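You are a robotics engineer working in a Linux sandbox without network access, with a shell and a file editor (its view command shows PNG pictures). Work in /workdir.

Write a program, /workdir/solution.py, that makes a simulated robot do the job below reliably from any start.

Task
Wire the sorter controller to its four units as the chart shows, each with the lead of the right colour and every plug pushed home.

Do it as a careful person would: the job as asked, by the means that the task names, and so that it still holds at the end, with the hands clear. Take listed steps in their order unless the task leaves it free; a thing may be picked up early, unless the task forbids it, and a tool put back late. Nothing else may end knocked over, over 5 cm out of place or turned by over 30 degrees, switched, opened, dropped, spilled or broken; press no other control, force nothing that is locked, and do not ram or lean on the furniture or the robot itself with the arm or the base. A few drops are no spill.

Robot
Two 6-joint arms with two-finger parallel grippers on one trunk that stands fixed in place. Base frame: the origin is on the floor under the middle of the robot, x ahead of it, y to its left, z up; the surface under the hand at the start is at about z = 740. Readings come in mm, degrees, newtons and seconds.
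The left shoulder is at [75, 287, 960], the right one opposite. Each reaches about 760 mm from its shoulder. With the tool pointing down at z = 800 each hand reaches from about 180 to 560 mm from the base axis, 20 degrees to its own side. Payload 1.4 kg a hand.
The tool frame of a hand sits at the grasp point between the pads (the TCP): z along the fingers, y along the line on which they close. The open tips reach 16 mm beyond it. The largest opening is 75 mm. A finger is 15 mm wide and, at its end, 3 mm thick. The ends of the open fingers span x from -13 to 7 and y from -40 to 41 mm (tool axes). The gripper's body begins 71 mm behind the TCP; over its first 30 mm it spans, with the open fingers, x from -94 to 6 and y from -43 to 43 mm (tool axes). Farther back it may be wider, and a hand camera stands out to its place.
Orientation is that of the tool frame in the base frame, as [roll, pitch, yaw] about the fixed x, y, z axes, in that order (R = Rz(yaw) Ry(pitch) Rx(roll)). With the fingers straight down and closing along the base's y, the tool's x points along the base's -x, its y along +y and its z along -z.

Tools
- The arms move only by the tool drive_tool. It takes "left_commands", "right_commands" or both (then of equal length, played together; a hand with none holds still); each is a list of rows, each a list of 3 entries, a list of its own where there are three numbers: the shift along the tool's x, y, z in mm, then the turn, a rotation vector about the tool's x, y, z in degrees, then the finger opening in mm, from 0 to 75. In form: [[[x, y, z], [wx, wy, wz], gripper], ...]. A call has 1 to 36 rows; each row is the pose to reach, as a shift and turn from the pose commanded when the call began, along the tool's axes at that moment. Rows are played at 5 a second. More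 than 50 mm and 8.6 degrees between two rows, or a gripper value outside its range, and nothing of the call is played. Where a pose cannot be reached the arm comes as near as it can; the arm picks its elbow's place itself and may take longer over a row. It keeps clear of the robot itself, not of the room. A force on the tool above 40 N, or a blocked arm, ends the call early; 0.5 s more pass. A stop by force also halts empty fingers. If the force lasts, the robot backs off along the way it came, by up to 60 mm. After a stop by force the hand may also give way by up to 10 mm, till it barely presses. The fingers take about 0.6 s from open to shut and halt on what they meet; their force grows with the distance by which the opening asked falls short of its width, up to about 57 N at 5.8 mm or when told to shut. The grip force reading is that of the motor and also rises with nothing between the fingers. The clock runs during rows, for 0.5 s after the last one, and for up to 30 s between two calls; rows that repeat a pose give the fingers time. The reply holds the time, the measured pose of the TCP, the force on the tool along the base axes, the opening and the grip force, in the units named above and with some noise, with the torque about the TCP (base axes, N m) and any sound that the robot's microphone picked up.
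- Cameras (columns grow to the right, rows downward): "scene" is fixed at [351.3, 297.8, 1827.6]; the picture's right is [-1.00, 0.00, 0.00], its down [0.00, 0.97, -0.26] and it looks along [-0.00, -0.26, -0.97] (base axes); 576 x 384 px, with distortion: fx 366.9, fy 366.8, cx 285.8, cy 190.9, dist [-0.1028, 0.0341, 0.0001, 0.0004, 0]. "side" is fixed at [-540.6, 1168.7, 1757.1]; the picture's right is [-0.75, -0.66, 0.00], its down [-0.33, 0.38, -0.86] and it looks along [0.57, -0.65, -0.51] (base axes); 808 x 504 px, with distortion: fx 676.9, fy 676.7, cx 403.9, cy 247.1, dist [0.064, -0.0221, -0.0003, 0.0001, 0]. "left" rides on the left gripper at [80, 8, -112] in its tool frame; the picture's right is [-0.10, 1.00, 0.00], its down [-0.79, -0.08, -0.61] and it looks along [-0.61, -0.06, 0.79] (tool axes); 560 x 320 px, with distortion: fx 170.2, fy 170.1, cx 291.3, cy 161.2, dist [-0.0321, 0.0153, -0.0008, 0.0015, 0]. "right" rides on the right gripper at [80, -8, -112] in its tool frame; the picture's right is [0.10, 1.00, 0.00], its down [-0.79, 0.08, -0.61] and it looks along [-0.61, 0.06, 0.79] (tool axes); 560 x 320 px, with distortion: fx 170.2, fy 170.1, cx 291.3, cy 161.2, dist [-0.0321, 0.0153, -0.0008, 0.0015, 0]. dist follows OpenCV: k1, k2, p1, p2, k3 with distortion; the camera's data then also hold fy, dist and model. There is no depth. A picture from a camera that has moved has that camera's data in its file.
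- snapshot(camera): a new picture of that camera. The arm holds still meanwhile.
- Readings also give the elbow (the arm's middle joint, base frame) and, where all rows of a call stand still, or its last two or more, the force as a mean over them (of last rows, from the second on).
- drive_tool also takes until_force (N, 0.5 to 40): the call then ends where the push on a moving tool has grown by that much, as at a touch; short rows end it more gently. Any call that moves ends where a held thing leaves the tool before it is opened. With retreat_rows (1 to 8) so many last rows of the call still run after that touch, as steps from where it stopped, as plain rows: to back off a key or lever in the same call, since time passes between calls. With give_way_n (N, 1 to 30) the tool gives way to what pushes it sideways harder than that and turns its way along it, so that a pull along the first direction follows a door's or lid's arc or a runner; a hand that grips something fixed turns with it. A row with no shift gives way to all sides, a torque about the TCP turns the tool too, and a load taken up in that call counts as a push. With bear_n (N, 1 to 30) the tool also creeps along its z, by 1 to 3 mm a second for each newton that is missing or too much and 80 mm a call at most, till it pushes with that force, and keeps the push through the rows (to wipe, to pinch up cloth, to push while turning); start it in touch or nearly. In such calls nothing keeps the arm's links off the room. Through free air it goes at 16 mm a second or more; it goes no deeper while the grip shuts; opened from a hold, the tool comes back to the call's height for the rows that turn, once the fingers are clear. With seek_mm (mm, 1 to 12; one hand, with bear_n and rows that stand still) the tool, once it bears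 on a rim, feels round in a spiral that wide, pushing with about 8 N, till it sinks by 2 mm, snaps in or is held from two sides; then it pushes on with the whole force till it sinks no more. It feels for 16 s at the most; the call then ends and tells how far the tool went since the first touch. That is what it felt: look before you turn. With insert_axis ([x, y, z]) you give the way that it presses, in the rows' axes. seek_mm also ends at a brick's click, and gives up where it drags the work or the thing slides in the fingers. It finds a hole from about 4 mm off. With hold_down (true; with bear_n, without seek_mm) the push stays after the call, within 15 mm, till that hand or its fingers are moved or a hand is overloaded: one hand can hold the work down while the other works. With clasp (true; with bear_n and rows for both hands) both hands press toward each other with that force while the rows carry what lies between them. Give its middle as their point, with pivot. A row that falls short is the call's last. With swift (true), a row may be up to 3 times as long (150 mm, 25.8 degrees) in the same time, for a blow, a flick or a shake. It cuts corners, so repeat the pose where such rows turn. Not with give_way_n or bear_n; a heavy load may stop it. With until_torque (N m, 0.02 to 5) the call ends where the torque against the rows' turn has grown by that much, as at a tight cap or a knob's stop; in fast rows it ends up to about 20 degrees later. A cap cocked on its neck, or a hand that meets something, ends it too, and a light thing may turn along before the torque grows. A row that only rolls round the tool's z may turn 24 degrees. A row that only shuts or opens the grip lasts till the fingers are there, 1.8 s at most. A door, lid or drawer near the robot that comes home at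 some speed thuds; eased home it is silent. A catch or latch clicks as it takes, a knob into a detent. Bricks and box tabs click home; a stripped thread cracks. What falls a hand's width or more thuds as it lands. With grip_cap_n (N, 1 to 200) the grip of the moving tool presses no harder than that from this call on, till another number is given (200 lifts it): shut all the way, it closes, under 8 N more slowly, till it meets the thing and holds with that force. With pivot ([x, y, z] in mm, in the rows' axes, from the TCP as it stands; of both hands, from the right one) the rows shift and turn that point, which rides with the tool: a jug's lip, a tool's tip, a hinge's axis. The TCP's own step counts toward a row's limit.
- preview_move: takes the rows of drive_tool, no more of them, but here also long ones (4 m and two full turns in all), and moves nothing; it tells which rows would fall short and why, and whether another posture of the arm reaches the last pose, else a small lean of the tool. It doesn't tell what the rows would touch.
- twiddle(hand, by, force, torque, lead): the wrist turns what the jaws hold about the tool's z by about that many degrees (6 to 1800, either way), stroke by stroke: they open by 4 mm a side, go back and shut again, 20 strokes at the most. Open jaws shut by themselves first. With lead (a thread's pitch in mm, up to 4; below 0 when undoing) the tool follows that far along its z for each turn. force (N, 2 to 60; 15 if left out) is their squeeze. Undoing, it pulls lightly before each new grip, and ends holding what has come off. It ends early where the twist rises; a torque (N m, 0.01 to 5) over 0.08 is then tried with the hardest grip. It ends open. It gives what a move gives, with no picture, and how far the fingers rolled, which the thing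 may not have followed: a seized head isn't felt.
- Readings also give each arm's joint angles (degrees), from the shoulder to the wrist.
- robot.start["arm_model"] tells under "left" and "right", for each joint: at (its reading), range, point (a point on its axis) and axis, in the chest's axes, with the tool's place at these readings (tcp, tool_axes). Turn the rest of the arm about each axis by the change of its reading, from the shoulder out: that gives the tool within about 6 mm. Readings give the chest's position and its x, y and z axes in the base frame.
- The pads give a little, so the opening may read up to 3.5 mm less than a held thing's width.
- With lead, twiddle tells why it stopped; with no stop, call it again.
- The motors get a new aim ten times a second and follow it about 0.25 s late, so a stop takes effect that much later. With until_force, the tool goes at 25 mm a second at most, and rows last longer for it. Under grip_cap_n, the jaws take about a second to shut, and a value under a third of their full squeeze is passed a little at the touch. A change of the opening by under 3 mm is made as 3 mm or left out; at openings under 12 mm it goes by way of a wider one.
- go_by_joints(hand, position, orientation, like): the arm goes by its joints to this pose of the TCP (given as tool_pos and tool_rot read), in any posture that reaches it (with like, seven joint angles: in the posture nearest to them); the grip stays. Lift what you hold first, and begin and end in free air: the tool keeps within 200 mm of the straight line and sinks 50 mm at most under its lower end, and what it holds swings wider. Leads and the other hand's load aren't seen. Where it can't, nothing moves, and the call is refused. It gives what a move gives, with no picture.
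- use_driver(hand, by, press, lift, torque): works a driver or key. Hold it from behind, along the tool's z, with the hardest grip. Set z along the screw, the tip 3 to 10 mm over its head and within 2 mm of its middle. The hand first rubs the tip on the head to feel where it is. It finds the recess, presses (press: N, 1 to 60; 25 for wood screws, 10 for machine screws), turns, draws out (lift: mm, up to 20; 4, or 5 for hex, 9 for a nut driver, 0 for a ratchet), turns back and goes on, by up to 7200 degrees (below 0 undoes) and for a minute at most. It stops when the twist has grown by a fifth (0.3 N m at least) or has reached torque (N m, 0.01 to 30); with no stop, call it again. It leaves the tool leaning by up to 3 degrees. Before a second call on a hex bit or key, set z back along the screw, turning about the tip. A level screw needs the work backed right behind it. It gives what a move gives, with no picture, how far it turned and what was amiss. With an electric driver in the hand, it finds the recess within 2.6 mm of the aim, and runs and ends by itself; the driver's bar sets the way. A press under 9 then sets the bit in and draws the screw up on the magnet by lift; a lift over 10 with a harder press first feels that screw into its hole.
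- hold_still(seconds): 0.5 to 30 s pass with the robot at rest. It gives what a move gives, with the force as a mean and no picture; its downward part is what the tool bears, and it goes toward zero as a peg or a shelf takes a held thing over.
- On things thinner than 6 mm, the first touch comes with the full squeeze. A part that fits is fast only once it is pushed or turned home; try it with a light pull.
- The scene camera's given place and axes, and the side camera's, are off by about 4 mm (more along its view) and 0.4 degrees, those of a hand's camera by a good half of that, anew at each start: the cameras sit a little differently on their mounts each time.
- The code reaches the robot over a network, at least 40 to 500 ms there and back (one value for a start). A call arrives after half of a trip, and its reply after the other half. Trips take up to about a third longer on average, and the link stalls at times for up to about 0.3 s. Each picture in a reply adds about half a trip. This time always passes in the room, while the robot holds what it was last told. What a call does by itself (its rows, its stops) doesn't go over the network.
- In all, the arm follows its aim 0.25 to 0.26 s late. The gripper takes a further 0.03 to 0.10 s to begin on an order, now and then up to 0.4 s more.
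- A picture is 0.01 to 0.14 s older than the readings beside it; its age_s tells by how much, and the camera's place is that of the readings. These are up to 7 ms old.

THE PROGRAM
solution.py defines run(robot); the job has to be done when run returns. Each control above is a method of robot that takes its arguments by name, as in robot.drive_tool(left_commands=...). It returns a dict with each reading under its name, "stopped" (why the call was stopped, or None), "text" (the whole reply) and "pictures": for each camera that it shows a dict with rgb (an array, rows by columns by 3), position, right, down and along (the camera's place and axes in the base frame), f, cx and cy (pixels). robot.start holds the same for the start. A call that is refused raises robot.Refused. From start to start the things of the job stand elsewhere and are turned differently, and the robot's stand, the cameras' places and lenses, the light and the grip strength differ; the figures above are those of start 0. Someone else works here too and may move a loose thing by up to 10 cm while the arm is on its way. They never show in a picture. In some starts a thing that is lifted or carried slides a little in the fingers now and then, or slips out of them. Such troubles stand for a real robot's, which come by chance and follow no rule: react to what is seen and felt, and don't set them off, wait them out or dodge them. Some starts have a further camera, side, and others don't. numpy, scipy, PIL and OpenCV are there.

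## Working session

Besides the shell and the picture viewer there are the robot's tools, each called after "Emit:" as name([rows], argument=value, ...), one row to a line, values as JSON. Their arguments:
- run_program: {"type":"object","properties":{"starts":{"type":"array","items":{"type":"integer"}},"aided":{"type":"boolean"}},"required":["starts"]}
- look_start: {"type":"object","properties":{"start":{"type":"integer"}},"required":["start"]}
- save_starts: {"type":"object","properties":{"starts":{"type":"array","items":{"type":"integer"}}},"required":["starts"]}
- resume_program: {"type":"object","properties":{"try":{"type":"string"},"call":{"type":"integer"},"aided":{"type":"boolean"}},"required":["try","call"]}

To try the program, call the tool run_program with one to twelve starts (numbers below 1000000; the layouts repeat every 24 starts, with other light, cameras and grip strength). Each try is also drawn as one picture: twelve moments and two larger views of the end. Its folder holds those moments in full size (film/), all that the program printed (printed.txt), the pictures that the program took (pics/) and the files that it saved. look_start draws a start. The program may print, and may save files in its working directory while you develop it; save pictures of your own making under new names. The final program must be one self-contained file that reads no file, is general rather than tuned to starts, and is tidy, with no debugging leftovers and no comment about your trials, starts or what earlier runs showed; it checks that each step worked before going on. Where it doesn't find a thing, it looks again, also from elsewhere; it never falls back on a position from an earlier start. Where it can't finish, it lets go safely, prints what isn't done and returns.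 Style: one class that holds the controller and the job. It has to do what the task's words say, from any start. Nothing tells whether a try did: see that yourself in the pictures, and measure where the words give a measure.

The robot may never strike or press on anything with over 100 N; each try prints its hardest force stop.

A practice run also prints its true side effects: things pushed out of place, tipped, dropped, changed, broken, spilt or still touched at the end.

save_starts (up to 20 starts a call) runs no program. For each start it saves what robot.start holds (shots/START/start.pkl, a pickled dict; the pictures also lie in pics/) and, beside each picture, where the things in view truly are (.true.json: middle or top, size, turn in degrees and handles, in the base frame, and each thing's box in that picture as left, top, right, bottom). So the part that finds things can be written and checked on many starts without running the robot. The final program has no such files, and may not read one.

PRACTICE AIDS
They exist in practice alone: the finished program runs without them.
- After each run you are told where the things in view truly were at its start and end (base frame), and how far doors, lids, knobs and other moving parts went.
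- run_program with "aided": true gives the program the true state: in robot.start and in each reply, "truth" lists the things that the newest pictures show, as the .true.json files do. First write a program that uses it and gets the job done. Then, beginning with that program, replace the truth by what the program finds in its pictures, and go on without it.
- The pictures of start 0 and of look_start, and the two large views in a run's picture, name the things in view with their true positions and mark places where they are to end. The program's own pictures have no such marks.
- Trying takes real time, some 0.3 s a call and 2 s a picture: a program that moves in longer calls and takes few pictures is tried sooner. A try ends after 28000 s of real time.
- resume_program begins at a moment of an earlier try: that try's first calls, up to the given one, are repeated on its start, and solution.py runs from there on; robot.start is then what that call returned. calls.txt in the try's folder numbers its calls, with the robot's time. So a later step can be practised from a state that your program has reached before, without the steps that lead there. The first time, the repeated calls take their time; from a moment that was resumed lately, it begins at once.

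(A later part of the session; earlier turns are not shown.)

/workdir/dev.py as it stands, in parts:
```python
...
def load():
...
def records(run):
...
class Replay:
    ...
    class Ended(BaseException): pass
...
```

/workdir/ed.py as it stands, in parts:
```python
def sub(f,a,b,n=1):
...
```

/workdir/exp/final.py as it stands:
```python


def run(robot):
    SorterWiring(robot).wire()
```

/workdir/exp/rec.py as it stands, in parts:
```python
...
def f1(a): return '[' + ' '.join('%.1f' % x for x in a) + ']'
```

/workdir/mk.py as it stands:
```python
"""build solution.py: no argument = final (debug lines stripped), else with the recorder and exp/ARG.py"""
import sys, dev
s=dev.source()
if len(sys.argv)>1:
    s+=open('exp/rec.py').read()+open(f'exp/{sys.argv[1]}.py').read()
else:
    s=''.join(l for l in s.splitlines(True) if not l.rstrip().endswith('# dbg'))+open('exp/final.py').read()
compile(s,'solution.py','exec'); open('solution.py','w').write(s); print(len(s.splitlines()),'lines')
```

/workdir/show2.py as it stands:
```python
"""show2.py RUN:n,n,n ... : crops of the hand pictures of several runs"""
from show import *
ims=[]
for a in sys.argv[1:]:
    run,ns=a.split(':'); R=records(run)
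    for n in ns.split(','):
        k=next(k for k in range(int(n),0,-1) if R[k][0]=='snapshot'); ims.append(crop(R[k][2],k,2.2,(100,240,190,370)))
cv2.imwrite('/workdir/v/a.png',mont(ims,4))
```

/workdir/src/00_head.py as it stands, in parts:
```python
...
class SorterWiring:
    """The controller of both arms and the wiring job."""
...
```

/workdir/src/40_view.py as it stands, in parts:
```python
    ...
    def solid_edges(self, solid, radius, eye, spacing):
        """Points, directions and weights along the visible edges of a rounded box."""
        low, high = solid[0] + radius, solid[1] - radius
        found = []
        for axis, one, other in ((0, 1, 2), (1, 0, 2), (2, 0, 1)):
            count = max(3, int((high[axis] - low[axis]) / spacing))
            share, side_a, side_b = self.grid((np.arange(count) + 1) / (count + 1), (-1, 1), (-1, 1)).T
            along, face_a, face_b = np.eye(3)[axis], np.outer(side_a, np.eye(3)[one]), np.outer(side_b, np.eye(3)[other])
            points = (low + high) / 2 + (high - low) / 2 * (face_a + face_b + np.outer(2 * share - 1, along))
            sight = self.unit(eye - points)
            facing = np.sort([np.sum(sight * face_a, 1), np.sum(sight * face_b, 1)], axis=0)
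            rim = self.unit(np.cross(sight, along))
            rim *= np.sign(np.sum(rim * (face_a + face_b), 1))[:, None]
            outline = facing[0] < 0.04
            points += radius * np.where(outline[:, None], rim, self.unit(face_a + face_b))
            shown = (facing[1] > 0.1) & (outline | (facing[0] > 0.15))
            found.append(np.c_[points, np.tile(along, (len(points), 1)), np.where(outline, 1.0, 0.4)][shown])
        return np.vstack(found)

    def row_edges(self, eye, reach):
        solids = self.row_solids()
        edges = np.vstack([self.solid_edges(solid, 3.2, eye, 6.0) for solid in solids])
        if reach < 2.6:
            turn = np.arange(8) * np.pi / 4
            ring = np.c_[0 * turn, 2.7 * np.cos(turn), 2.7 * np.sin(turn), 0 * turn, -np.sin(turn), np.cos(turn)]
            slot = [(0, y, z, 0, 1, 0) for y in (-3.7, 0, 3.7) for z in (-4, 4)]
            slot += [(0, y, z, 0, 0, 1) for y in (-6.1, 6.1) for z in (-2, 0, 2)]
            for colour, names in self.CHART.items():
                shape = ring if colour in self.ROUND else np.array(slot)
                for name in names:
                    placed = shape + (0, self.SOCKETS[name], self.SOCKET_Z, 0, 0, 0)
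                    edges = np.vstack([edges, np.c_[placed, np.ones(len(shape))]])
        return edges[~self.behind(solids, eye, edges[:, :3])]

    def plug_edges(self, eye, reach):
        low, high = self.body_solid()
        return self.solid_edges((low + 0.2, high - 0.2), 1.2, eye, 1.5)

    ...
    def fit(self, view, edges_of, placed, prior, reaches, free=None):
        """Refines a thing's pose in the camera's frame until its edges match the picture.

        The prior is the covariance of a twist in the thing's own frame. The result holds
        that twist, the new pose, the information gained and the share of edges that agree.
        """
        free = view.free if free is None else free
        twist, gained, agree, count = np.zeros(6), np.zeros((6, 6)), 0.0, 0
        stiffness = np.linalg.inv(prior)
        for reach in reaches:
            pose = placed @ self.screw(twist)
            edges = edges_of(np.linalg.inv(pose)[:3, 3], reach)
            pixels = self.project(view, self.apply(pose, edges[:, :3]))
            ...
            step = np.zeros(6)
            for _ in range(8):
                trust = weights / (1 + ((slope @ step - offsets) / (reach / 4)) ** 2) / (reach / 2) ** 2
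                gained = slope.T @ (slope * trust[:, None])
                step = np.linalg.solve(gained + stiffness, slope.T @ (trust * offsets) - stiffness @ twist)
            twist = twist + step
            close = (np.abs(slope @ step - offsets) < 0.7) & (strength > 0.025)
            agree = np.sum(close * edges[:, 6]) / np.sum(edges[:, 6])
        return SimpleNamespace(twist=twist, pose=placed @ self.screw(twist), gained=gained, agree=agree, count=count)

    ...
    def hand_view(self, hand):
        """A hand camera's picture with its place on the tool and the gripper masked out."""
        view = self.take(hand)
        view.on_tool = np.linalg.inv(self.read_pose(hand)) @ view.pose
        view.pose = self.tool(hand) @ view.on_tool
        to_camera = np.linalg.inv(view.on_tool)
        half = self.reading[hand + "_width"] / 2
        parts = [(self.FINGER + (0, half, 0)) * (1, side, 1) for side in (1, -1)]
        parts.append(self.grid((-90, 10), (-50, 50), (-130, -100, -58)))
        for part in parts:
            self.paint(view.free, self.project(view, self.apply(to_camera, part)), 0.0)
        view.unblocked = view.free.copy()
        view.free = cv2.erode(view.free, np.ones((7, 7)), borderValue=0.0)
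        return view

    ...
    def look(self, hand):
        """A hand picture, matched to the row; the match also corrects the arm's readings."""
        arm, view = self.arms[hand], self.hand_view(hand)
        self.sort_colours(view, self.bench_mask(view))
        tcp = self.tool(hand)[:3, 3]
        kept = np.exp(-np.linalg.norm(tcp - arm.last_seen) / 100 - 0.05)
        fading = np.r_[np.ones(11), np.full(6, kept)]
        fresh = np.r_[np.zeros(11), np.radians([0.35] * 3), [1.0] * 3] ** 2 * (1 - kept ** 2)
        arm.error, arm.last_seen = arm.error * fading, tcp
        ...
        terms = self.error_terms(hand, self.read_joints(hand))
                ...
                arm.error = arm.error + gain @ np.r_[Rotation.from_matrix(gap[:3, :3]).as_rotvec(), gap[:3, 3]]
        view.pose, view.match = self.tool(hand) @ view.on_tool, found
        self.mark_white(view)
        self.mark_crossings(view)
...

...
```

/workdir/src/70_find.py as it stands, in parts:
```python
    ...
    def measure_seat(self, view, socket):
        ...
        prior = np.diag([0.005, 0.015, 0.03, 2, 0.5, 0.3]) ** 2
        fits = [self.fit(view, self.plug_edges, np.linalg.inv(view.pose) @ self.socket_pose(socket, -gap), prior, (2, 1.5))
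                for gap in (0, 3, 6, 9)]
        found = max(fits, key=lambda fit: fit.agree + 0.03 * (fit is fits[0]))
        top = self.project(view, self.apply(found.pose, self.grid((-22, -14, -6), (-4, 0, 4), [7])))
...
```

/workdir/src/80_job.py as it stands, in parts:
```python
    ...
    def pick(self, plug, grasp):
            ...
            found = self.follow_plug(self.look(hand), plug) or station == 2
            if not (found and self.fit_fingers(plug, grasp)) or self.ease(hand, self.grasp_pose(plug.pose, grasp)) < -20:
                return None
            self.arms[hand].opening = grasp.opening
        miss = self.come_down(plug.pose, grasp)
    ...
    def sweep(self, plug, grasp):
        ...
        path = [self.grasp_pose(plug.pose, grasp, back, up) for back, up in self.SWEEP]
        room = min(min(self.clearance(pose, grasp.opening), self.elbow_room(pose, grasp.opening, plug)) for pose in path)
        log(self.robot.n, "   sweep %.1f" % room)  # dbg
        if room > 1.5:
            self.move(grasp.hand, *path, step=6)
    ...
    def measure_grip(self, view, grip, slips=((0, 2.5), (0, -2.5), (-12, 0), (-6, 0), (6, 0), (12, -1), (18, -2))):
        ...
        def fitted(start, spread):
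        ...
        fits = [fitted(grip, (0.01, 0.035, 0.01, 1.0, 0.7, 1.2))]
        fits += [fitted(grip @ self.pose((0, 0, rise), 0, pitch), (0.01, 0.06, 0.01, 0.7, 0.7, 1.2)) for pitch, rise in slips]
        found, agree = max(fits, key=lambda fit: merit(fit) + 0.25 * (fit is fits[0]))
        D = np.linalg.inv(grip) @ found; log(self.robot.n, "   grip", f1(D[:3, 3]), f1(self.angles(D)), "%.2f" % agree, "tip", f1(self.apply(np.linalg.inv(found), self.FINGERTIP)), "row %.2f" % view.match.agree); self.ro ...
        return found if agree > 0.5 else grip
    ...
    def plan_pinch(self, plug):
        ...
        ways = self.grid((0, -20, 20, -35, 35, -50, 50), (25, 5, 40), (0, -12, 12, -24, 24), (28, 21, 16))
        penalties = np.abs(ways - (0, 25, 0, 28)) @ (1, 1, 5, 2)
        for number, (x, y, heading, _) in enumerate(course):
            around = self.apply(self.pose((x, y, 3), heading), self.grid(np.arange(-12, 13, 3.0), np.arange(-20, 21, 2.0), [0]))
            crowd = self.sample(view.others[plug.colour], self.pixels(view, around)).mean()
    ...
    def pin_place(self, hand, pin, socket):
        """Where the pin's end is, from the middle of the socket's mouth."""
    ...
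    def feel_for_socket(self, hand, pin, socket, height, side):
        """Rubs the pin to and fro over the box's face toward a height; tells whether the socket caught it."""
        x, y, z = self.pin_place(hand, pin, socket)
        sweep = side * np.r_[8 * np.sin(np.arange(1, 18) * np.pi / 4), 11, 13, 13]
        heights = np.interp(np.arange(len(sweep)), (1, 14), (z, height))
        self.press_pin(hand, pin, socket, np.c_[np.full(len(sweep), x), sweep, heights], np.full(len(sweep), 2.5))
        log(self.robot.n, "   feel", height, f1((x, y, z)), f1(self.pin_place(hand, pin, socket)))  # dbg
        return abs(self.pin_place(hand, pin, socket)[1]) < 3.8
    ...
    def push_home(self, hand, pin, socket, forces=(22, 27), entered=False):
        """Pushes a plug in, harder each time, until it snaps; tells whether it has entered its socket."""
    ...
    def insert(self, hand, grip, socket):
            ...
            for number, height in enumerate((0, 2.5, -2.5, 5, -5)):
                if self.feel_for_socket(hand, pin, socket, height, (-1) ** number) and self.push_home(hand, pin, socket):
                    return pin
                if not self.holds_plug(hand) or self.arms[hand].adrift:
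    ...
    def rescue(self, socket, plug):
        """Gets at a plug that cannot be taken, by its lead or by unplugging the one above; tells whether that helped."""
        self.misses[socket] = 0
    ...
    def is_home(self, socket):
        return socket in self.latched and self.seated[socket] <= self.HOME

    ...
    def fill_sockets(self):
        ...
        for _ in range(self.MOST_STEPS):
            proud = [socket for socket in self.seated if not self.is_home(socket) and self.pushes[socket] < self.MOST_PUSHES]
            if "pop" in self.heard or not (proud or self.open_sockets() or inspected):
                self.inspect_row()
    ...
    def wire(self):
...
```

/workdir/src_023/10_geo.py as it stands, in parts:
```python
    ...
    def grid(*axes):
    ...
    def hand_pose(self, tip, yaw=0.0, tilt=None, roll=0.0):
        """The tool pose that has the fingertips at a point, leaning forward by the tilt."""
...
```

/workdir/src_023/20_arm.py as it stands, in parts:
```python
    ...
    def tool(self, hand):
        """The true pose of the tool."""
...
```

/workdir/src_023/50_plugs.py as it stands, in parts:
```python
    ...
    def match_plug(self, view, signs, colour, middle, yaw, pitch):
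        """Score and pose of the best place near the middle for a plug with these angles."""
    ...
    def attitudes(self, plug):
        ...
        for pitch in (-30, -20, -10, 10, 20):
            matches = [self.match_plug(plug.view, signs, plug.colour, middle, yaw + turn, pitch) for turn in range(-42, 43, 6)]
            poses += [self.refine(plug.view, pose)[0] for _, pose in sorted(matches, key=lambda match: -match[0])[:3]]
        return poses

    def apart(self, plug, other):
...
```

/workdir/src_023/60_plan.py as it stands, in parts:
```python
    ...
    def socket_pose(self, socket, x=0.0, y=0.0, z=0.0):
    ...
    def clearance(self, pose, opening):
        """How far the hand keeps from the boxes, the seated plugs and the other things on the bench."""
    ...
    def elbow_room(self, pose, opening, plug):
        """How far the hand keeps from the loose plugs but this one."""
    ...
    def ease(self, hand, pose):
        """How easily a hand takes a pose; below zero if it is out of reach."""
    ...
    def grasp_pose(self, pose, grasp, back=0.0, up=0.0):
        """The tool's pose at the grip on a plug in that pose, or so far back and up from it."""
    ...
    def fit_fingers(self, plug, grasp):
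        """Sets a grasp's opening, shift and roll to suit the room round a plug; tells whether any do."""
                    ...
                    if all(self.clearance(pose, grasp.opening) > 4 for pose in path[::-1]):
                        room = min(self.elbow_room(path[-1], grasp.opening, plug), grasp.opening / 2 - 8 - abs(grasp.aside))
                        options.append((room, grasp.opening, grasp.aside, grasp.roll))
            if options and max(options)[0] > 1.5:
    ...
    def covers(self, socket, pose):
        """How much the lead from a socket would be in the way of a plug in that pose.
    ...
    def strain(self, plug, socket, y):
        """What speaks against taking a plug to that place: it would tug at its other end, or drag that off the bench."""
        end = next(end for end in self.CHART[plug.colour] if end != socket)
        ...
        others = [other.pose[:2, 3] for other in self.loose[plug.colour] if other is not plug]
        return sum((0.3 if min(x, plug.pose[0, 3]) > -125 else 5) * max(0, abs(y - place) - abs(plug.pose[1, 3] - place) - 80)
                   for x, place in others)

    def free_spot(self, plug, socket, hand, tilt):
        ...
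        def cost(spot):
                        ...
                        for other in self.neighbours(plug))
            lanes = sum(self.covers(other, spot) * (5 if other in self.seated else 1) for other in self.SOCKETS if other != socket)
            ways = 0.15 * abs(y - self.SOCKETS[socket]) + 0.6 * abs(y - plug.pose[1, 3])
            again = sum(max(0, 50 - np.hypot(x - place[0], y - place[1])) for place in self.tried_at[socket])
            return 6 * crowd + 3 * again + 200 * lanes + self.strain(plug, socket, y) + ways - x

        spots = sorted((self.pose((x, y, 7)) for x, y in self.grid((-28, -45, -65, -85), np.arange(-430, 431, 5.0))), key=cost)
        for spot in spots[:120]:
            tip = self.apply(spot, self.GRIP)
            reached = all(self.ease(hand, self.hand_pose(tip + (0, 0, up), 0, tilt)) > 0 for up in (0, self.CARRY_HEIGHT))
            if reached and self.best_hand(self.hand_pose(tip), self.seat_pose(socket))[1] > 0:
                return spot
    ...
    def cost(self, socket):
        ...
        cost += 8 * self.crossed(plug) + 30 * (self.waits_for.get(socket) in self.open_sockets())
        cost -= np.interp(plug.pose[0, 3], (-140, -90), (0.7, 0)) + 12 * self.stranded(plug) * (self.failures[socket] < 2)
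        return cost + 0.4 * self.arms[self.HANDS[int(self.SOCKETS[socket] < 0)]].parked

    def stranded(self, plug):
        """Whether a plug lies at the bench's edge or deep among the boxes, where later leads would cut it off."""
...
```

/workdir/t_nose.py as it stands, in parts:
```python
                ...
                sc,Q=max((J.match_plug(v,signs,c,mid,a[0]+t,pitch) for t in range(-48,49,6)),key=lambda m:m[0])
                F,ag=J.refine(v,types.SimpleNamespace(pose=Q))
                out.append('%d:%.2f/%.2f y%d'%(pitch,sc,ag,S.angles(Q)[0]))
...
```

```bash
cd /workdir && python3 sm.py '049*' | cut -c1-420
```

```text
049_start80 
 14 shift GATES: l w15.0 put[-28,360 32D ok, 55A ok, 
 78 C: l[38,1,30,0,0] w14.7 f p22 p27 seatC,4.7,0.82,1.00 
 100 push again C: w14.7 p22! 115B ok, 139GATES ok, 162SENSOR ok, 
 186 COUNTER: r SWEEP STOP(stopped in row 12 (right han) 214BELT ok, 241COUNTER ok, 
END 473.1 [] Counter({'COUNTER': 1}) Counter({'GATES': 1, 'D': 0, 'A': 0, 'C': 0, 'B': 0, 'SENSOR': 0, 'COUNTER': 0, 'BELT': 0})
049_start81 
 14 B: l[12,0,34,0,0] w15.0 put[-28,30 
 30 shift C: l[12,0,34,0,0] w15.0 put[-28,-30 46B ok, 70D ok, 
 95 A: no haul [0.4 
 97 A: l[38,1,26,2,-12] w15.8 SWEEP- w15.0 pitch-10 f f f f f f f f f f put[-28,75 
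 139 C: r[31,0,30,-2,12] SWEEP- w0.0 
 158 C: haul right 11 pinch0.0 pinch0.0 pinch0.0 
 176 C: 
 176 unplug B: w14.8 HEARD(pop) p-14! p-21! put[-28,135 seatB,1.8,0.19,-1.00 194C ok, 218B ok, 241GATES[38,0,34,0,0] ok, 
 264 A: haul left 3 pinch3.8 283SENSOR ok, 307A ok, 333BELT[38,1,30,-2,0] ok, 
 356 COUNTER: r[38,0,34,0,0] w14.8 f f p22 p27 seatCOUNTER,5.0,0.89,0.00 
 379 push again COUNTER: w15.0 p22 p27! 
END 675.4 [] Counter({'A': 2, 'C': 2}) Counter({'C': 1, 'B': 0, 'D': 0, 'A': 0, 'GATES': 0, 'SENSOR': 0, 'BELT': 0, 'COUNTER': 0})
049_start83 14C[38,0,34,0,0] ok, 
 37 B: l w14.8 f p22 p27 seatB,2.3,0.85,1.00 
 59 push again B: w14.8 p22! 
 73 shift D: l w15.1 put[-28,120 
 89 A: l[31,0,26,-2,12] w15.0 pitch-6 f f p22! 
 117 D: lX w14.8 pitch-4 f p22! 
 142 GATES: l w15.3 f f f f f pitch10 f f f f p22 f p22 put[-28,185 186SENSOR ok, 
 211 COUNTER: r w14.8 f f p22 p27! seatCOUNTER,1.4,0.81,0.00 
 234 push again COUNTER: w14.8 p22 p27 p31 250BELT ok, 274GATES ok, 
END 601.2 [] Counter({'GATES': 1}) Counter({'D': 1, 'C': 0, 'B': 0, 'A': 0, 'GATES': 0, 'SENSOR': 0, 'COUNTER': 0, 'BELT': 0})
049_start84 14A ok, 38C ok, 62D ok, 
 86 B: l w15.1 f p22 p27 seatB,5.1,0.87,1.00 
 108 push again B: w14.8 p22! 122GATES ok, 
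 148 SENSOR: l w15.1 f f p22 p27 seatSENSOR,5.1,0.80,1.00 
 171 push again SENSOR: w14.8 p22! 
 186 COUNTER: r w15.1 f p22 p27 seatCOUNTER,3.3,0.81,0.00 
 208 push again COUNTER: w14.8 p22! 222BELT ok, 
END 457.3 [] Counter() Counter({'A': 0, 'C': 0, 'D': 0, 'B': 0, 'GATES': 0, 'SENSOR': 0, 'COUNTER': 0, 'BELT': 0})
049_start85 
 14 shift GATES: l[38,1,34,0,-12] w14.9 put[-28,345 35C[38,0,34,0,0] ok, 60B ok, 
 83 D: lX w15.2 f p22 p27 seatD,3.7,0.75,1.00 
 108 push again D: w14.9 p22! 122A ok, 148GATES ok, 173SENSOR ok, 198COUNTER[38,1,30,2,0] ok, 224BELT ok, 
END 419.5 [] Counter() Counter({'GATES': 1, 'C': 0, 'B': 0, 'D': 0, 'A': 0, 'SENSOR': 0, 'COUNTER': 0, 'BELT': 0})
049_start86 
 14 shift GATES: l[38,1,34,0,12] w14.7 put[-28,360 34B ok, 57A ok, 81C ok, 106D[38,1,34,0,-12] ok, 
 136 COUNTER: r w14.7 f p22 p27 seatCOUNTER,5.0,0.89,0.00 
 158 push again COUNTER: w14.7 p22! 174BELT ok, 200GATES ok, 
 224 SENSOR: l[31,0,34,0,0] w15.0 f p22 p27 
 249 push again SENSOR: w14.7 p22! 
END 470.8 [] Counter() Counter({'GATES': 1, 'B': 0, 'A': 0, 'C': 0, 'D': 0, 'COUNTER': 0, 'BELT': 0, 'SENSOR': 0})
049_start87 
 14 shift B: l[12,0,34,0,0] w15.0 put[-28,135 
 31 shift BELT: r[38,1,34,0,12] w14.8 put[-28,-375 51CX ok, 75D ok, 99A ok, 122B ok, 145GATES[38,0,34,0,0] ok, 
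 168 SENSOR: l[38,0,34,0,0] w14.6 f p22 p27 seatSENSOR,1.7,0.82,1.00 
 192 push again SENSOR: w14.8 p22! 209COUNTER[38,0,34,0,0] ok, 234BELT ok, 
END 478.8 [] Counter() Counter({'B': 1, 'BELT': 1, 'C': 0, 'D': 0, 'A': 0, 'GATES': 0, 'SENSOR': 0, 'COUNTER': 0})
049_start88 13D ok, 40C ok, 64A ok, 
 87 B: lX SWEEP 
 113 B: lX SWEEP 
 139 GATES: l w15.0 f f p22 f p22! 168COUNTER ok, 192BELT ok, 
 217 B: haul left 6 pinch3.4 232SENSOR ok, 
 256 B: lX w15.0 f p22 p27 seatB,2.0,0.85,1.00 
 278 push again B: w14.8 p22! 
END 465.7 [] Counter({'B': 2}) Counter({'D': 0, 'C': 0, 'A': 0, 'B': 0, 'GATES': 0, 'COUNTER': 0, 'BELT': 0, 'SENSOR': 0})
049_start89 
 14 D: l[12,0,34,0,0] w15.2 put[-28,-70 
 30 A: l w14.7 pitch9 f p22! 53B ok, 77D ok, 100C ok, 130GATES ok, 153SENSOR ok, 179BELT ok, 203COUNTER ok, 
END 373.3 [] Counter() Counter({'D': 0, 'A': 0, 'B': 0, 'C': 0, 'GATES': 0, 'SENSOR': 0, 'BELT': 0, 'COUNTER': 0})
049_start90 
 15 shift BELT: r w15.1 put[-28,-420 
 31 shift A: r w15.1 put[-28,140 47C[38,0,34,0,0] ok, 72BX ok, 99DX ok, 127A ok, 150GATES ok, 
 178 SENSOR: l SWEEP w15.1 f p22 f p22 p27! 210BELT[38,1,26,-2,0] ok, 
 235 COUNTER: r w15.1 f p22! seatB,1.3,0.71,1.00 seatB,1.3,0.79,1.00 
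 270 push again B: w15.1 p22 p27 p31 
END 514.0 [] Counter() Counter({'BELT': 1, 'A': 1, 'C': 0, 'B': 0, 'D': 0, 'GATES': 0, 'SENSOR': 0, 'COUNTER': 0})
049_start94 
 14 shift GATES: l[38,1,34,0,-12] SWEEP- w14.9 put[-28,350 37B ok, 65C ok, 89D ok, 113A ok, 136GATES ok, 159SENSOR ok, 
 185 COUNTER: r w14.9 pitch10 f f p22 p27 seatCOUNTER,1.7,0.82,0.00 
 208 push again COUNTER: w14.7 p22! 222BELT ok, 
END 481.7 [] Counter() Counter({'GATES': 1, 'B': 0, 'C': 0, 'D': 0, 'A': 0, 'SENSOR': 0, 'COUNTER': 0, 'BELT': 0})
049_start95 14B ok, 37D[38,1,26,2,0] ok, 
 64 A: lX SWEEP w14.8 f p22! 96C ok, 120COUNTER ok, 145BELT ok, 
 169 GATES: l w15.2 f p22 f p22! 194SENSOR ok, 
END 403.6 [] Counter() Counter({'B': 0, 'D': 0, 'A': 0, 'C': 0, 'COUNTER': 0, 'BELT': 0, 'GATES': 0, 'SENSOR': 0})
```

View /workdir/runs/049_start80/film.png

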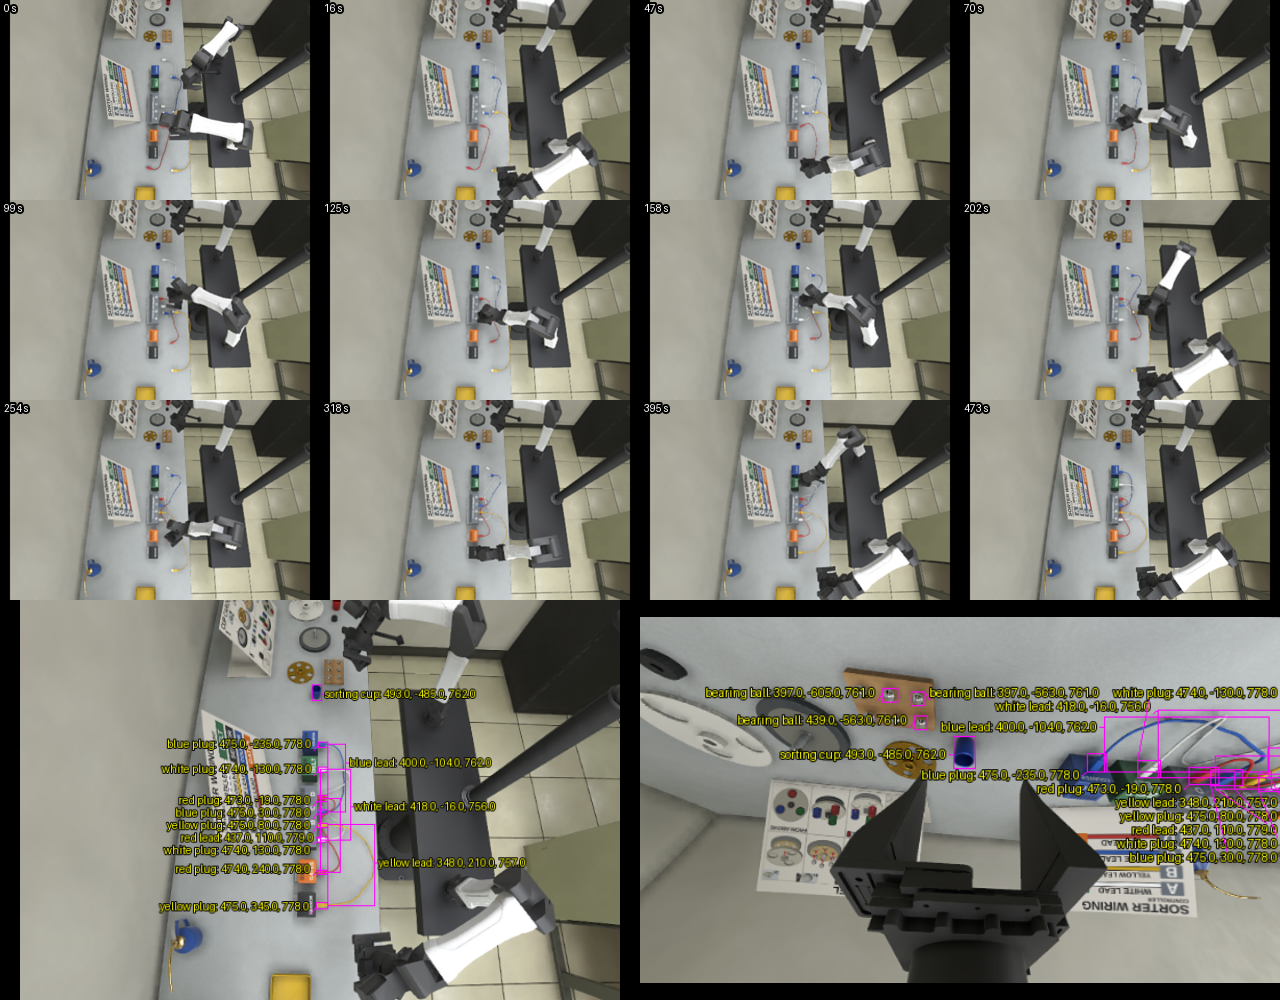

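```bash
cd /workdir && awk '$1>=186 && $1<=212' runs/049_start80/log.txt | cut -c1-190; echo; awk '$1>=142 && $1<=184' runs/049_start83/log.txt | cut -c1-170; python3 t_truth.py 049_start83 r 142 186; python3 t_stops.py '049*'
```

```text
186 view right [-174.4 -262.4 111.9] 0.81 w*1.8(-55,-344,-31,0) b*1.9(-88,-275,7,0)
186 == connect COUNTER 330.0
186 pick {'hand': 'right', 'tilt': 38, 'slant': 1, 'opening': 34, 'aside': 0, 'lift': 0, 'roll': 0, 'crossed': np.False_} 0.00
189    follow 0.77 [-87.8 -274.7 6.8][7.9 0.2 -1.1]0.83 [-87.3 -274.5 6.7][8.4 0.6 -0.1]0.83 1.94
191    follow 0.73 [-87.2 -274.0 7.1][8.4 -0.1 -1.0]0.83 [-86.0 -273.7 7.2][8.4 1.7 -0.2]0.84 1.93
193    miss [-7.2 -0.6 9.2] [-6.9, -1.7, 11.5]
194    sweep 13.2
195    STOP stopped in row 12 (right hand): the force on the tool passed its limit at 40 N (the readings are from after the stop); the commanded pose is now the measured one
197    miss [14.1 -0.2 7.0] [0.9, -0.4, 0.9]
199    miss [10.0 0.6 6.9] [1.3, -0.4, -0.8]
201    miss [10.3 0.2 10.6] [-2.3, -2.0, 6.8]
205    miss [8.4 -0.1 10.6] [0.1, -1.8, 4.1]
207    miss [7.8 -0.2 10.1] [1.5, -0.4, -0.1]
209    miss [8.7 -0.3 14.4] [0.0, -1.4, 0.0]

142 view left [-171.2 230.0 114.9] 0.86 w1.8(-73,-418,10,0) y1.7(69,402,-11,0) b2.0(-76,-258,23,0) r*2.1(-125,228,35,0)
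142 == connect GATES 260.3
142 pick {'hand': 'left', 'tilt': 38, 'slant': 1, 'opening': 34, 'aside': 0, 'lift': 0, 'roll': 0, 'crossed': np.False_} 0.00
145    follow 0.70 [-125.8 230.7 6.7][37.1 -0.1 -0.8]1.00 [-125.8 231.1 6.6][38.0 0.2 0.6]1.00 2.08
147    follow 0.84 [-126.3 228.1 6.2][38.6 -0.0 -0.3]0.94 [-127.5 227.3 6.6][38.8 -0.7 0.8]0.83 1.88
149    miss [1.8 3.2 4.0] [-1.0, -1.4, 1.4]
151    miss [2.8 2.2 3.4] [-1.3, 1.3, 0.4]
153    miss [1.9 1.5 5.1] [-1.8, -0.5, 7.4]
155    shut 15.3 58.1
156    grip [-0.1 0.0 -1.1] [-0.2 0.0 0.0] 0.57 tip [-21.2 0.1 -0.6] row 0.77
156    suits [8.8 37.2 94.2]
158    grip [-0.1 0.3 -3.5] [0.0 1.7 -0.0] 0.41 tip [-21.0 -0.3 3.5] row 0.64
158    suits [8.8 37.2 93.4]
159    trim [-0.8 0.8 -0.0]
162    feel 0 [1.3 -0.3 -1.6] [2.8 10.6 0.4]
163    feel 2.5 [2.8 10.6 0.4] [2.3 -4.7 2.8]
164    feel -2.5 [2.3 -4.7 2.8] [2.8 7.0 -1.7]
165    feel 5 [2.8 7.0 -1.7] [2.5 -4.7 4.8]
166    feel -5 [2.5 -4.7 4.8] [2.8 8.7 -5.3]
168    grip [-0.1 0.0 0.3] [-0.0 10.7 -0.0] 0.54 tip [-20.9 0.1 3.1] row 0.75
168    suits [2.3 40.9 79.5]
169    trim [-0.8 0.9 -0.1]
172    feel 0 [-0.8 -0.8 -1.4] [1.7 10.4 -0.6]
173    feel 2.5 [1.7 10.4 -0.6] [1.1 -4.1 2.9]
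174    feel -2.5 [1.1 -4.1 2.9] [1.7 9.5 -2.7]
175    feel 5 [1.7 9.5 -2.7] [1.1 -3.1 5.6]
176    push 22 0 [1.4 -0.0 4.5] set()
177    feel -5 [1.4 -0.0 4.5] [2.7 1.1 -4.8]
178    push 22 0 [4.1 0.6 -5.3] set()
179 put down [-28.0 185.0 8.0] 28
155 r(-125,227,8|39,1) ; 157 r(-44,186,31|1,1) ; 159 r(-20,186,44|0,1) ; 161 r(-10,185,44|0,0) ; 162 r(-10,195,45|0,1) ; 163 r(-10,183,48|1,0) ; 164 r(-10,191,43|0,0) ; 165 r(-10,183,50|1,0) ; 166 r(-10,193,39|0,1) ; 167 r(-45,189,37|1,0) ; 169 r(-18,184,45|0,-11) ; 171 r(-11,184,44|0,-11) ; 172 r(-9,195,44|0,-10) ; 173 r(-9,184,48|1,-11) ; 174 r(-9,194,41|0,-10) ; 175 r(-9,185,50|1,-11) ; 177 r(-8,185,39|-1,-11) ; 179 r(-44,190,36|1,-11) ; 180 r(-30,185,28|0,-11) ; 182 r(-30,185,14|0,-11) ; 183 r(-32,185,7|-9,-2) ; 
049_start80 195 | sweep 13.2 |  row 12 :  40 N  of 18 F [-7.0, -2.8, 11.7] [0.2, 0.5, 1.1] | miss [14.1 -0.2 7.0]
```

```bash
cd /workdir && python3 show2.py 049_start80:191,193,196,199 049_start83:152,154,163,166 049_start81:106,109,112,121
```

```text
(no output)
```

View /workdir/v/a.png

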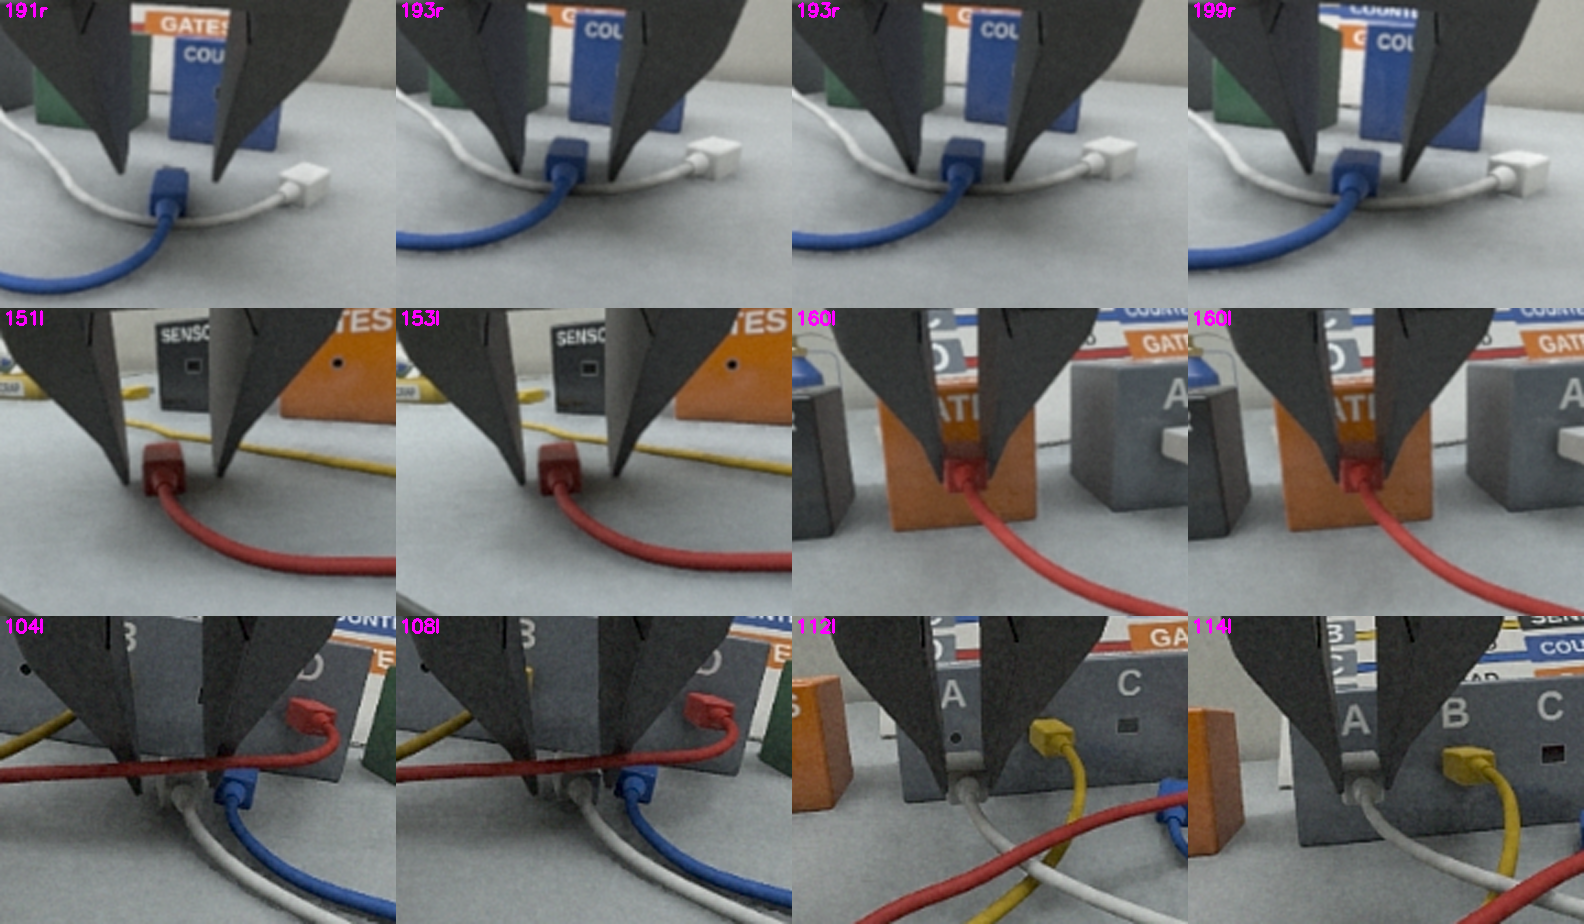

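```bash
cd /workdir && cat > t_jump.py <<'E'
"""things that moved while no hand was low"""
from t_truth import *
for f in sorted(sum([glob.glob(f'runs/{p}/rec.pkl') for p in sys.argv[1:]],[])):
    run=f.split('/')[1]; R=records(run); last={}; low=-1
    for n,(name,kw,o) in enumerate(R):
        if 'left_tool_pos' in o and min(o['left_tool_pos'][2],o['right_tool_pos'][2])<835: low=n
        if name=='drive_tool' and n and low==n-1: low=n
        for t in o.get('truth',[]):
            if 'plug' in t['name'] or 'ball' in t['name']: continue
            c=np.array(t['centre']); k=t['name']
            if k in last and np.linalg.norm(c-last[k][1])>12 and (last[k][0]>low or 'lead' not in k): print(run,n,k,last[k],c)
            last[k]=(n,c)
E
time python3 t_jump.py '049*' '048*' '038*' '031*' | head -40
```

```text
real	0m5.268s
user	0m2.424s
sys	0m1.773s
```

```bash
cd /workdir && cat > t_jump2.py <<'E'
"""plugs that moved between two pictures while both hands were empty and above the leads"""
from t_truth import *
for f in sorted(sum([glob.glob(f'runs/{p}/rec.pkl') for p in sys.argv[1:]],[])):
    run=f.split('/')[1]; R=records(run); last={}; low=-1
    for n,(name,kw,o) in enumerate(R):
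        if 'left_tool_pos' in o and (min(o['left_tool_pos'][2],o['right_tool_pos'][2])<765 or min(o['left_width'],o['right_width'])<20): low=n+1
        for c in('white','red','yellow','blue'):
            P=[np.array(t['centre']) for t in o.get('truth',[]) if t['name']==c+' plug']
            if len(P)==2:
                if c in last and last[c][0]>low:
                    d=[min(np.linalg.norm(p-q) for q in last[c][1]) for p in P]
                    if max(d)>12: print(run,n,c,last[c][0],np.round(d))
                last[c]=(n,P)
E
python3 t_jump2.py '049*' '048*' '038*' '031*' | head -40
```

```text
038_start30 212 white 211 [17.  0.]
038_start30 212 yellow 211 [23.  0.]
```

```bash
cd /workdir && python3 mk.py && cat > t_tidy.py <<'E'
import ast,re,collections
s=open('solution.py').read(); T=ast.parse(s)
for i,l in enumerate(s.splitlines(),1):
    if len(l)>120: print('long',i,len(l),l.strip()[:70])
    if re.search(r'log\(|dbg|note\(|start \d|trial',l): print('left',i,l)
attrs=collections.Counter((n.attr,type(n.ctx).__name__) for n in ast.walk(T) if isinstance(n,ast.Attribute))
C=next(n for n in T.body if isinstance(n,ast.ClassDef))
for n in C.body:
    names=[n.name] if isinstance(n,ast.FunctionDef) else [t.id for t in n.targets] if isinstance(n,ast.Assign) else []
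    for a in names:
        if not attrs[a,'Load']: print('unused',a)
    if isinstance(n,ast.FunctionDef):
        L={x.id for x in ast.walk(n) if isinstance(x,ast.Name) and isinstance(x.ctx,ast.Load)}
        S={x.id for x in ast.walk(n) if isinstance(x,ast.Name) and isinstance(x.ctx,ast.Store)}|{a.arg for a in n.args.args}
        if S-L-{'_','self'}: print('local',n.name,S-L-{'_','self'})
        if n.end_lineno-n.lineno>32: print('size',n.name,n.end_lineno-n.lineno)
for (a,c) in attrs:
    if c=='Store' and not attrs[a,'Load']: print('never read',a)
for n in ast.walk(T):
    if isinstance(n,ast.Call) and getattr(n.func,'id','')=='SimpleNamespace':
        for k in n.keywords:
            if k.arg and not attrs[k.arg,'Load']: print('field',k.arg)
E
python3 t_tidy.py; python3 -m pyflakes solution.py 2>&1 | head -3; grep -n "def \|^class" solution.py | wc -l
```

```text
1598 lines
long 432 121 along, face_a, face_b = np.eye(3)[axis], np.outer(side_a, np.eye(3)[on
long 767 127 matches = [self.match_plug(plug.view, signs, plug.colour, middle, yaw 
long 862 124 room = min(self.elbow_room(path[-1], grasp.opening, plug), grasp.openi
long 916 121 """What speaks against taking a plug to that place: it would tug at it
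long 921 126 return sum((0.3 if min(x, plug.pose[0, 3]) > -125 else 5) * max(0, abs
long 930 131 lanes = sum(self.covers(other, spot) * (5 if other in self.seated else
long 935 127 spots = sorted((self.pose((x, y, 7)) for x, y in self.grid((-28, -45, 
long 938 122 reached = all(self.ease(hand, self.hand_pose(tip + (0, 0, up), 0, tilt
long 959 122 cost -= np.interp(plug.pose[0, 3], (-140, -90), (0.7, 0)) + 12 * self.
long 1104 123 fits = [self.fit(view, self.plug_edges, np.linalg.inv(view.pose) @ sel
long 1159 121 if not (found and self.fit_fingers(plug, grasp)) or self.ease(hand, se
long 1192 121 room = min(min(self.clearance(pose, grasp.opening), self.elbow_room(po
left 1221             return np.log(self.cross_edges(view, fit[0]) + 0.025).sum() + fit[1] - odds
long 1227 126 fits += [fitted(grip @ self.pose((0, 0, rise), 0, pitch), (0.01, 0.06,
long 1292 128 around = self.apply(self.pose((x, y, 3), heading), self.grid(np.arange
long 1419 121 if self.feel_for_socket(hand, pin, socket, height, (-1) ** number) and
long 1475 121 """Gets at a plug that cannot be taken, by its lead or by unplugging t
long 1560 125 proud = [socket for socket in self.seated if not self.is_home(socket) 
unused __init__
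local plug_edges {'reach'}
size fit 33
local feel_for_socket {'y'}
never read match
field twist
python3.13: No module named pyflakes
147
```

```bash
cd /workdir && python3 - <<'E'
from ed import *
sub('40_view.py','''            along, face_a, face_b = np.eye(3)[axis], np.outer(side_a, np.eye(3)[one]), np.outer(side_b, np.eye(3)[other])
''','''            along = np.eye(3)[axis]
            face_a, face_b = np.outer(side_a, np.eye(3)[one]), np.outer(side_b, np.eye(3)[other])
''')
sub('40_view.py','''    def plug_edges(self, eye, reach):''','''    def plug_edges(self, eye, _reach):''')
sub('40_view.py','''    def row_edges(self, eye, reach):
''','''    def row_edges(self, eye, reach):
        """The boxes' visible edges; the sockets' rims too, once the search is narrow enough to tell them apart."""
''')
sub('40_view.py','''The result holds
        that twist, the new pose, the information gained and the share of edges that agree.''','''The result holds
        the new pose, the information gained, the share of edge points that agree and their number.''')
sub('40_view.py',"SimpleNamespace(twist=twist, pose=","SimpleNamespace(pose=")
sub('40_view.py',"        view.pose, view.match = self.tool(hand) @ view.on_tool, found\n","        view.pose = self.tool(hand) @ view.on_tool\n        view.match = found  # dbg\n")
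sub('50_plugs.py','''            matches = [self.match_plug(plug.view, signs, plug.colour, middle, yaw + turn, pitch) for turn in range(-42, 43, 6)]
''','''            matches = [self.match_plug(plug.view, signs, plug.colour, middle, yaw + turn, pitch)
                       for turn in range(-42, 43, 6)]
''')
sub('60_plan.py','''                        room = min(self.elbow_room(path[-1], grasp.opening, plug), grasp.opening / 2 - 8 - abs(grasp.aside))
''','''                        play = grasp.opening / 2 - 8 - abs(grasp.aside)
                        room = min(self.elbow_room(path[-1], grasp.opening, plug), play)
''')
sub('60_plan.py','''"""What speaks against taking a plug to that place: it would tug at its other end, or drag that off the bench."""''','''"""What speaks against taking a plug there: it would tug at its other end, or drag that off the bench."""''')
sub('60_plan.py','''        return sum((0.3 if min(x, plug.pose[0, 3]) > -125 else 5) * max(0, abs(y - place) - abs(plug.pose[1, 3] - place) - 80)
                   for x, place in others)
''','''        own_x, own_y = plug.pose[:2, 3]
        return sum((0.3 if min(x, own_x) > -125 else 5) * max(0, abs(y - place) - abs(own_y - place) - 80)
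                   for x, place in others)
''')
sub('60_plan.py','''            lanes = sum(self.covers(other, spot) * (5 if other in self.seated else 1) for other in self.SOCKETS if other != socket)
''','''            lanes = sum(self.covers(other, spot) * (5 if other in self.seated else 1)
                        for other in self.SOCKETS if other != socket)
''')
sub('60_plan.py','''        spots = sorted((self.pose((x, y, 7)) for x, y in self.grid((-28, -45, -65, -85), np.arange(-430, 431, 5.0))), key=cost)
''','''        spots = sorted(map(self.pose, self.grid((-28, -45, -65, -85), np.arange(-430, 431, 5.0), [7])), key=cost)
''')
sub('60_plan.py','''            reached = all(self.ease(hand, self.hand_pose(tip + (0, 0, up), 0, tilt)) > 0 for up in (0, self.CARRY_HEIGHT))
''','''            poses = [self.hand_pose(tip + (0, 0, up), 0, tilt) for up in (0, self.CARRY_HEIGHT)]
            reached = all(self.ease(hand, pose) > 0 for pose in poses)
''')
sub('60_plan.py','''        cost -= np.interp(plug.pose[0, 3], (-140, -90), (0.7, 0)) + 12 * self.stranded(plug) * (self.failures[socket] < 2)
''','''        cost -= np.interp(plug.pose[0, 3], (-140, -90), (0.7, 0))
        cost -= 12 * (self.stranded(plug) and self.failures[socket] < 2)
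''')
sub('70_find.py','''        fits = [self.fit(view, self.plug_edges, np.linalg.inv(view.pose) @ self.socket_pose(socket, -gap), prior, (2, 1.5))
                for gap in (0, 3, 6, 9)]
''','''        guesses = [np.linalg.inv(view.pose) @ self.socket_pose(socket, -gap) for gap in (0, 3, 6, 9)]
        fits = [self.fit(view, self.plug_edges, guess, prior, (2, 1.5)) for guess in guesses]
''')
sub('80_job.py','''            if not (found and self.fit_fingers(plug, grasp)) or self.ease(hand, self.grasp_pose(plug.pose, grasp)) < -20:
                return None
''','''            fits = found and self.fit_fingers(plug, grasp)
            if not fits or self.ease(hand, self.grasp_pose(plug.pose, grasp)) < -20:
                return None
''')
sub('80_job.py','''        room = min(min(self.clearance(pose, grasp.opening), self.elbow_room(pose, grasp.opening, plug)) for pose in path)
''','''        room = min(min(self.clearance(pose, grasp.opening), self.elbow_room(pose, grasp.opening, plug))
                   for pose in path)
''')
sub('80_job.py','''        fits += [fitted(grip @ self.pose((0, 0, rise), 0, pitch), (0.01, 0.06, 0.01, 0.7, 0.7, 1.2)) for pitch, rise in slips]
''','''        fits += [fitted(grip @ self.pose((0, 0, rise), 0, pitch), (0.01, 0.06, 0.01, 0.7, 0.7, 1.2))
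                 for pitch, rise in slips]
''')
sub('80_job.py','''        penalties = np.abs(ways - (0, 25, 0, 28)) @ (1, 1, 5, 2)
''','''        penalties = np.abs(ways - (0, 25, 0, 28)) @ (1, 1, 5, 2)
        patch = self.grid(np.arange(-12, 13, 3.0), np.arange(-20, 21, 2.0), [0])
''')
sub('80_job.py','''self.pose((x, y, 3), heading), self.grid(np.arange(-12, 13, 3.0), np.arange(-20, 21, 2.0), [0]))''','''self.pose((x, y, 3), heading), patch)''')
sub('80_job.py','''                if self.feel_for_socket(hand, pin, socket, height, (-1) ** number) and self.push_home(hand, pin, socket):
''','''                caught = self.feel_for_socket(hand, pin, socket, height, (-1) ** number)
                if caught and self.push_home(hand, pin, socket):
''')
sub('80_job.py','''"""Gets at a plug that cannot be taken, by its lead or by unplugging the one above; tells whether that helped."""''','''"""Gets at a plug that cannot be taken, by its lead or by unplugging the one above; tells whether it helped."""''')
sub('80_job.py','''            proud = [socket for socket in self.seated if not self.is_home(socket) and self.pushes[socket] < self.MOST_PUSHES]
''','''            proud = [socket for socket in self.seated
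                     if not self.is_home(socket) and self.pushes[socket] < self.MOST_PUSHES]
''')
sub('80_job.py',"        x, y, z = self.pin_place(hand, pin, socket)\n        sweep","        x, _, z = self.pin_place(hand, pin, socket)\n        sweep")
sub('80_job.py','f1((x, y, z)), f1(self.pin_place(hand, pin, socket)))  # dbg','f1((x, _, z)), f1(self.pin_place(hand, pin, socket)))  # dbg')
sub('80_job.py',"return socket in self.latched and self.seated[socket] <= self.HOME","return socket in self.latched and self.seated.get(socket, np.inf) <= self.HOME")
E
python3 mk.py && python3 t_tidy.py; python3 mk.py job; cat > t_same.py <<'E'
"""replays a recorded run with the current code; reports where the calls first differ"""
from dev import *
import sys
m=load()
class Chk(Replay):
    def __getattr__(s,name):
        f=Replay.__getattr__(s,name)
        def call(**kw):
            o=f(**kw); old=s.rec[s.n][1]
            for k in kw:
                if k.endswith('commands'):
                    a=np.array([np.r_[r[0],r[1],r[2]] for r in kw[k]]); b=np.array([np.r_[r[0],r[1],r[2]] for r in old.get(k,[])])
                    if a.shape!=b.shape or np.abs(a-b).max()>.01: raise s.Ended(f'differs at {s.n}')
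            return o
        return call
for run in sys.argv[1:]:
    r=Chk(run)
    try: m.SorterWiring(r).wire(); print(run,'same',r.n,len(r.rec))
    except r.Ended as e: print(run,e,len(r.rec))
E
time python3 t_same.py 049_start81 049_start88
```

```text
1612 lines
left 1231             return np.log(self.cross_edges(view, fit[0]) + 0.025).sum() + fit[1] - odds
unused __init__
local plug_edges {'_reach'}
size fit 33
1668 lines
All eight plugs are home.
049_start81 same 406 407
All eight plugs are home.
049_start88 same 304 305
real	4m46.945s
user	5m51.997s
sys	0m1.773s
```

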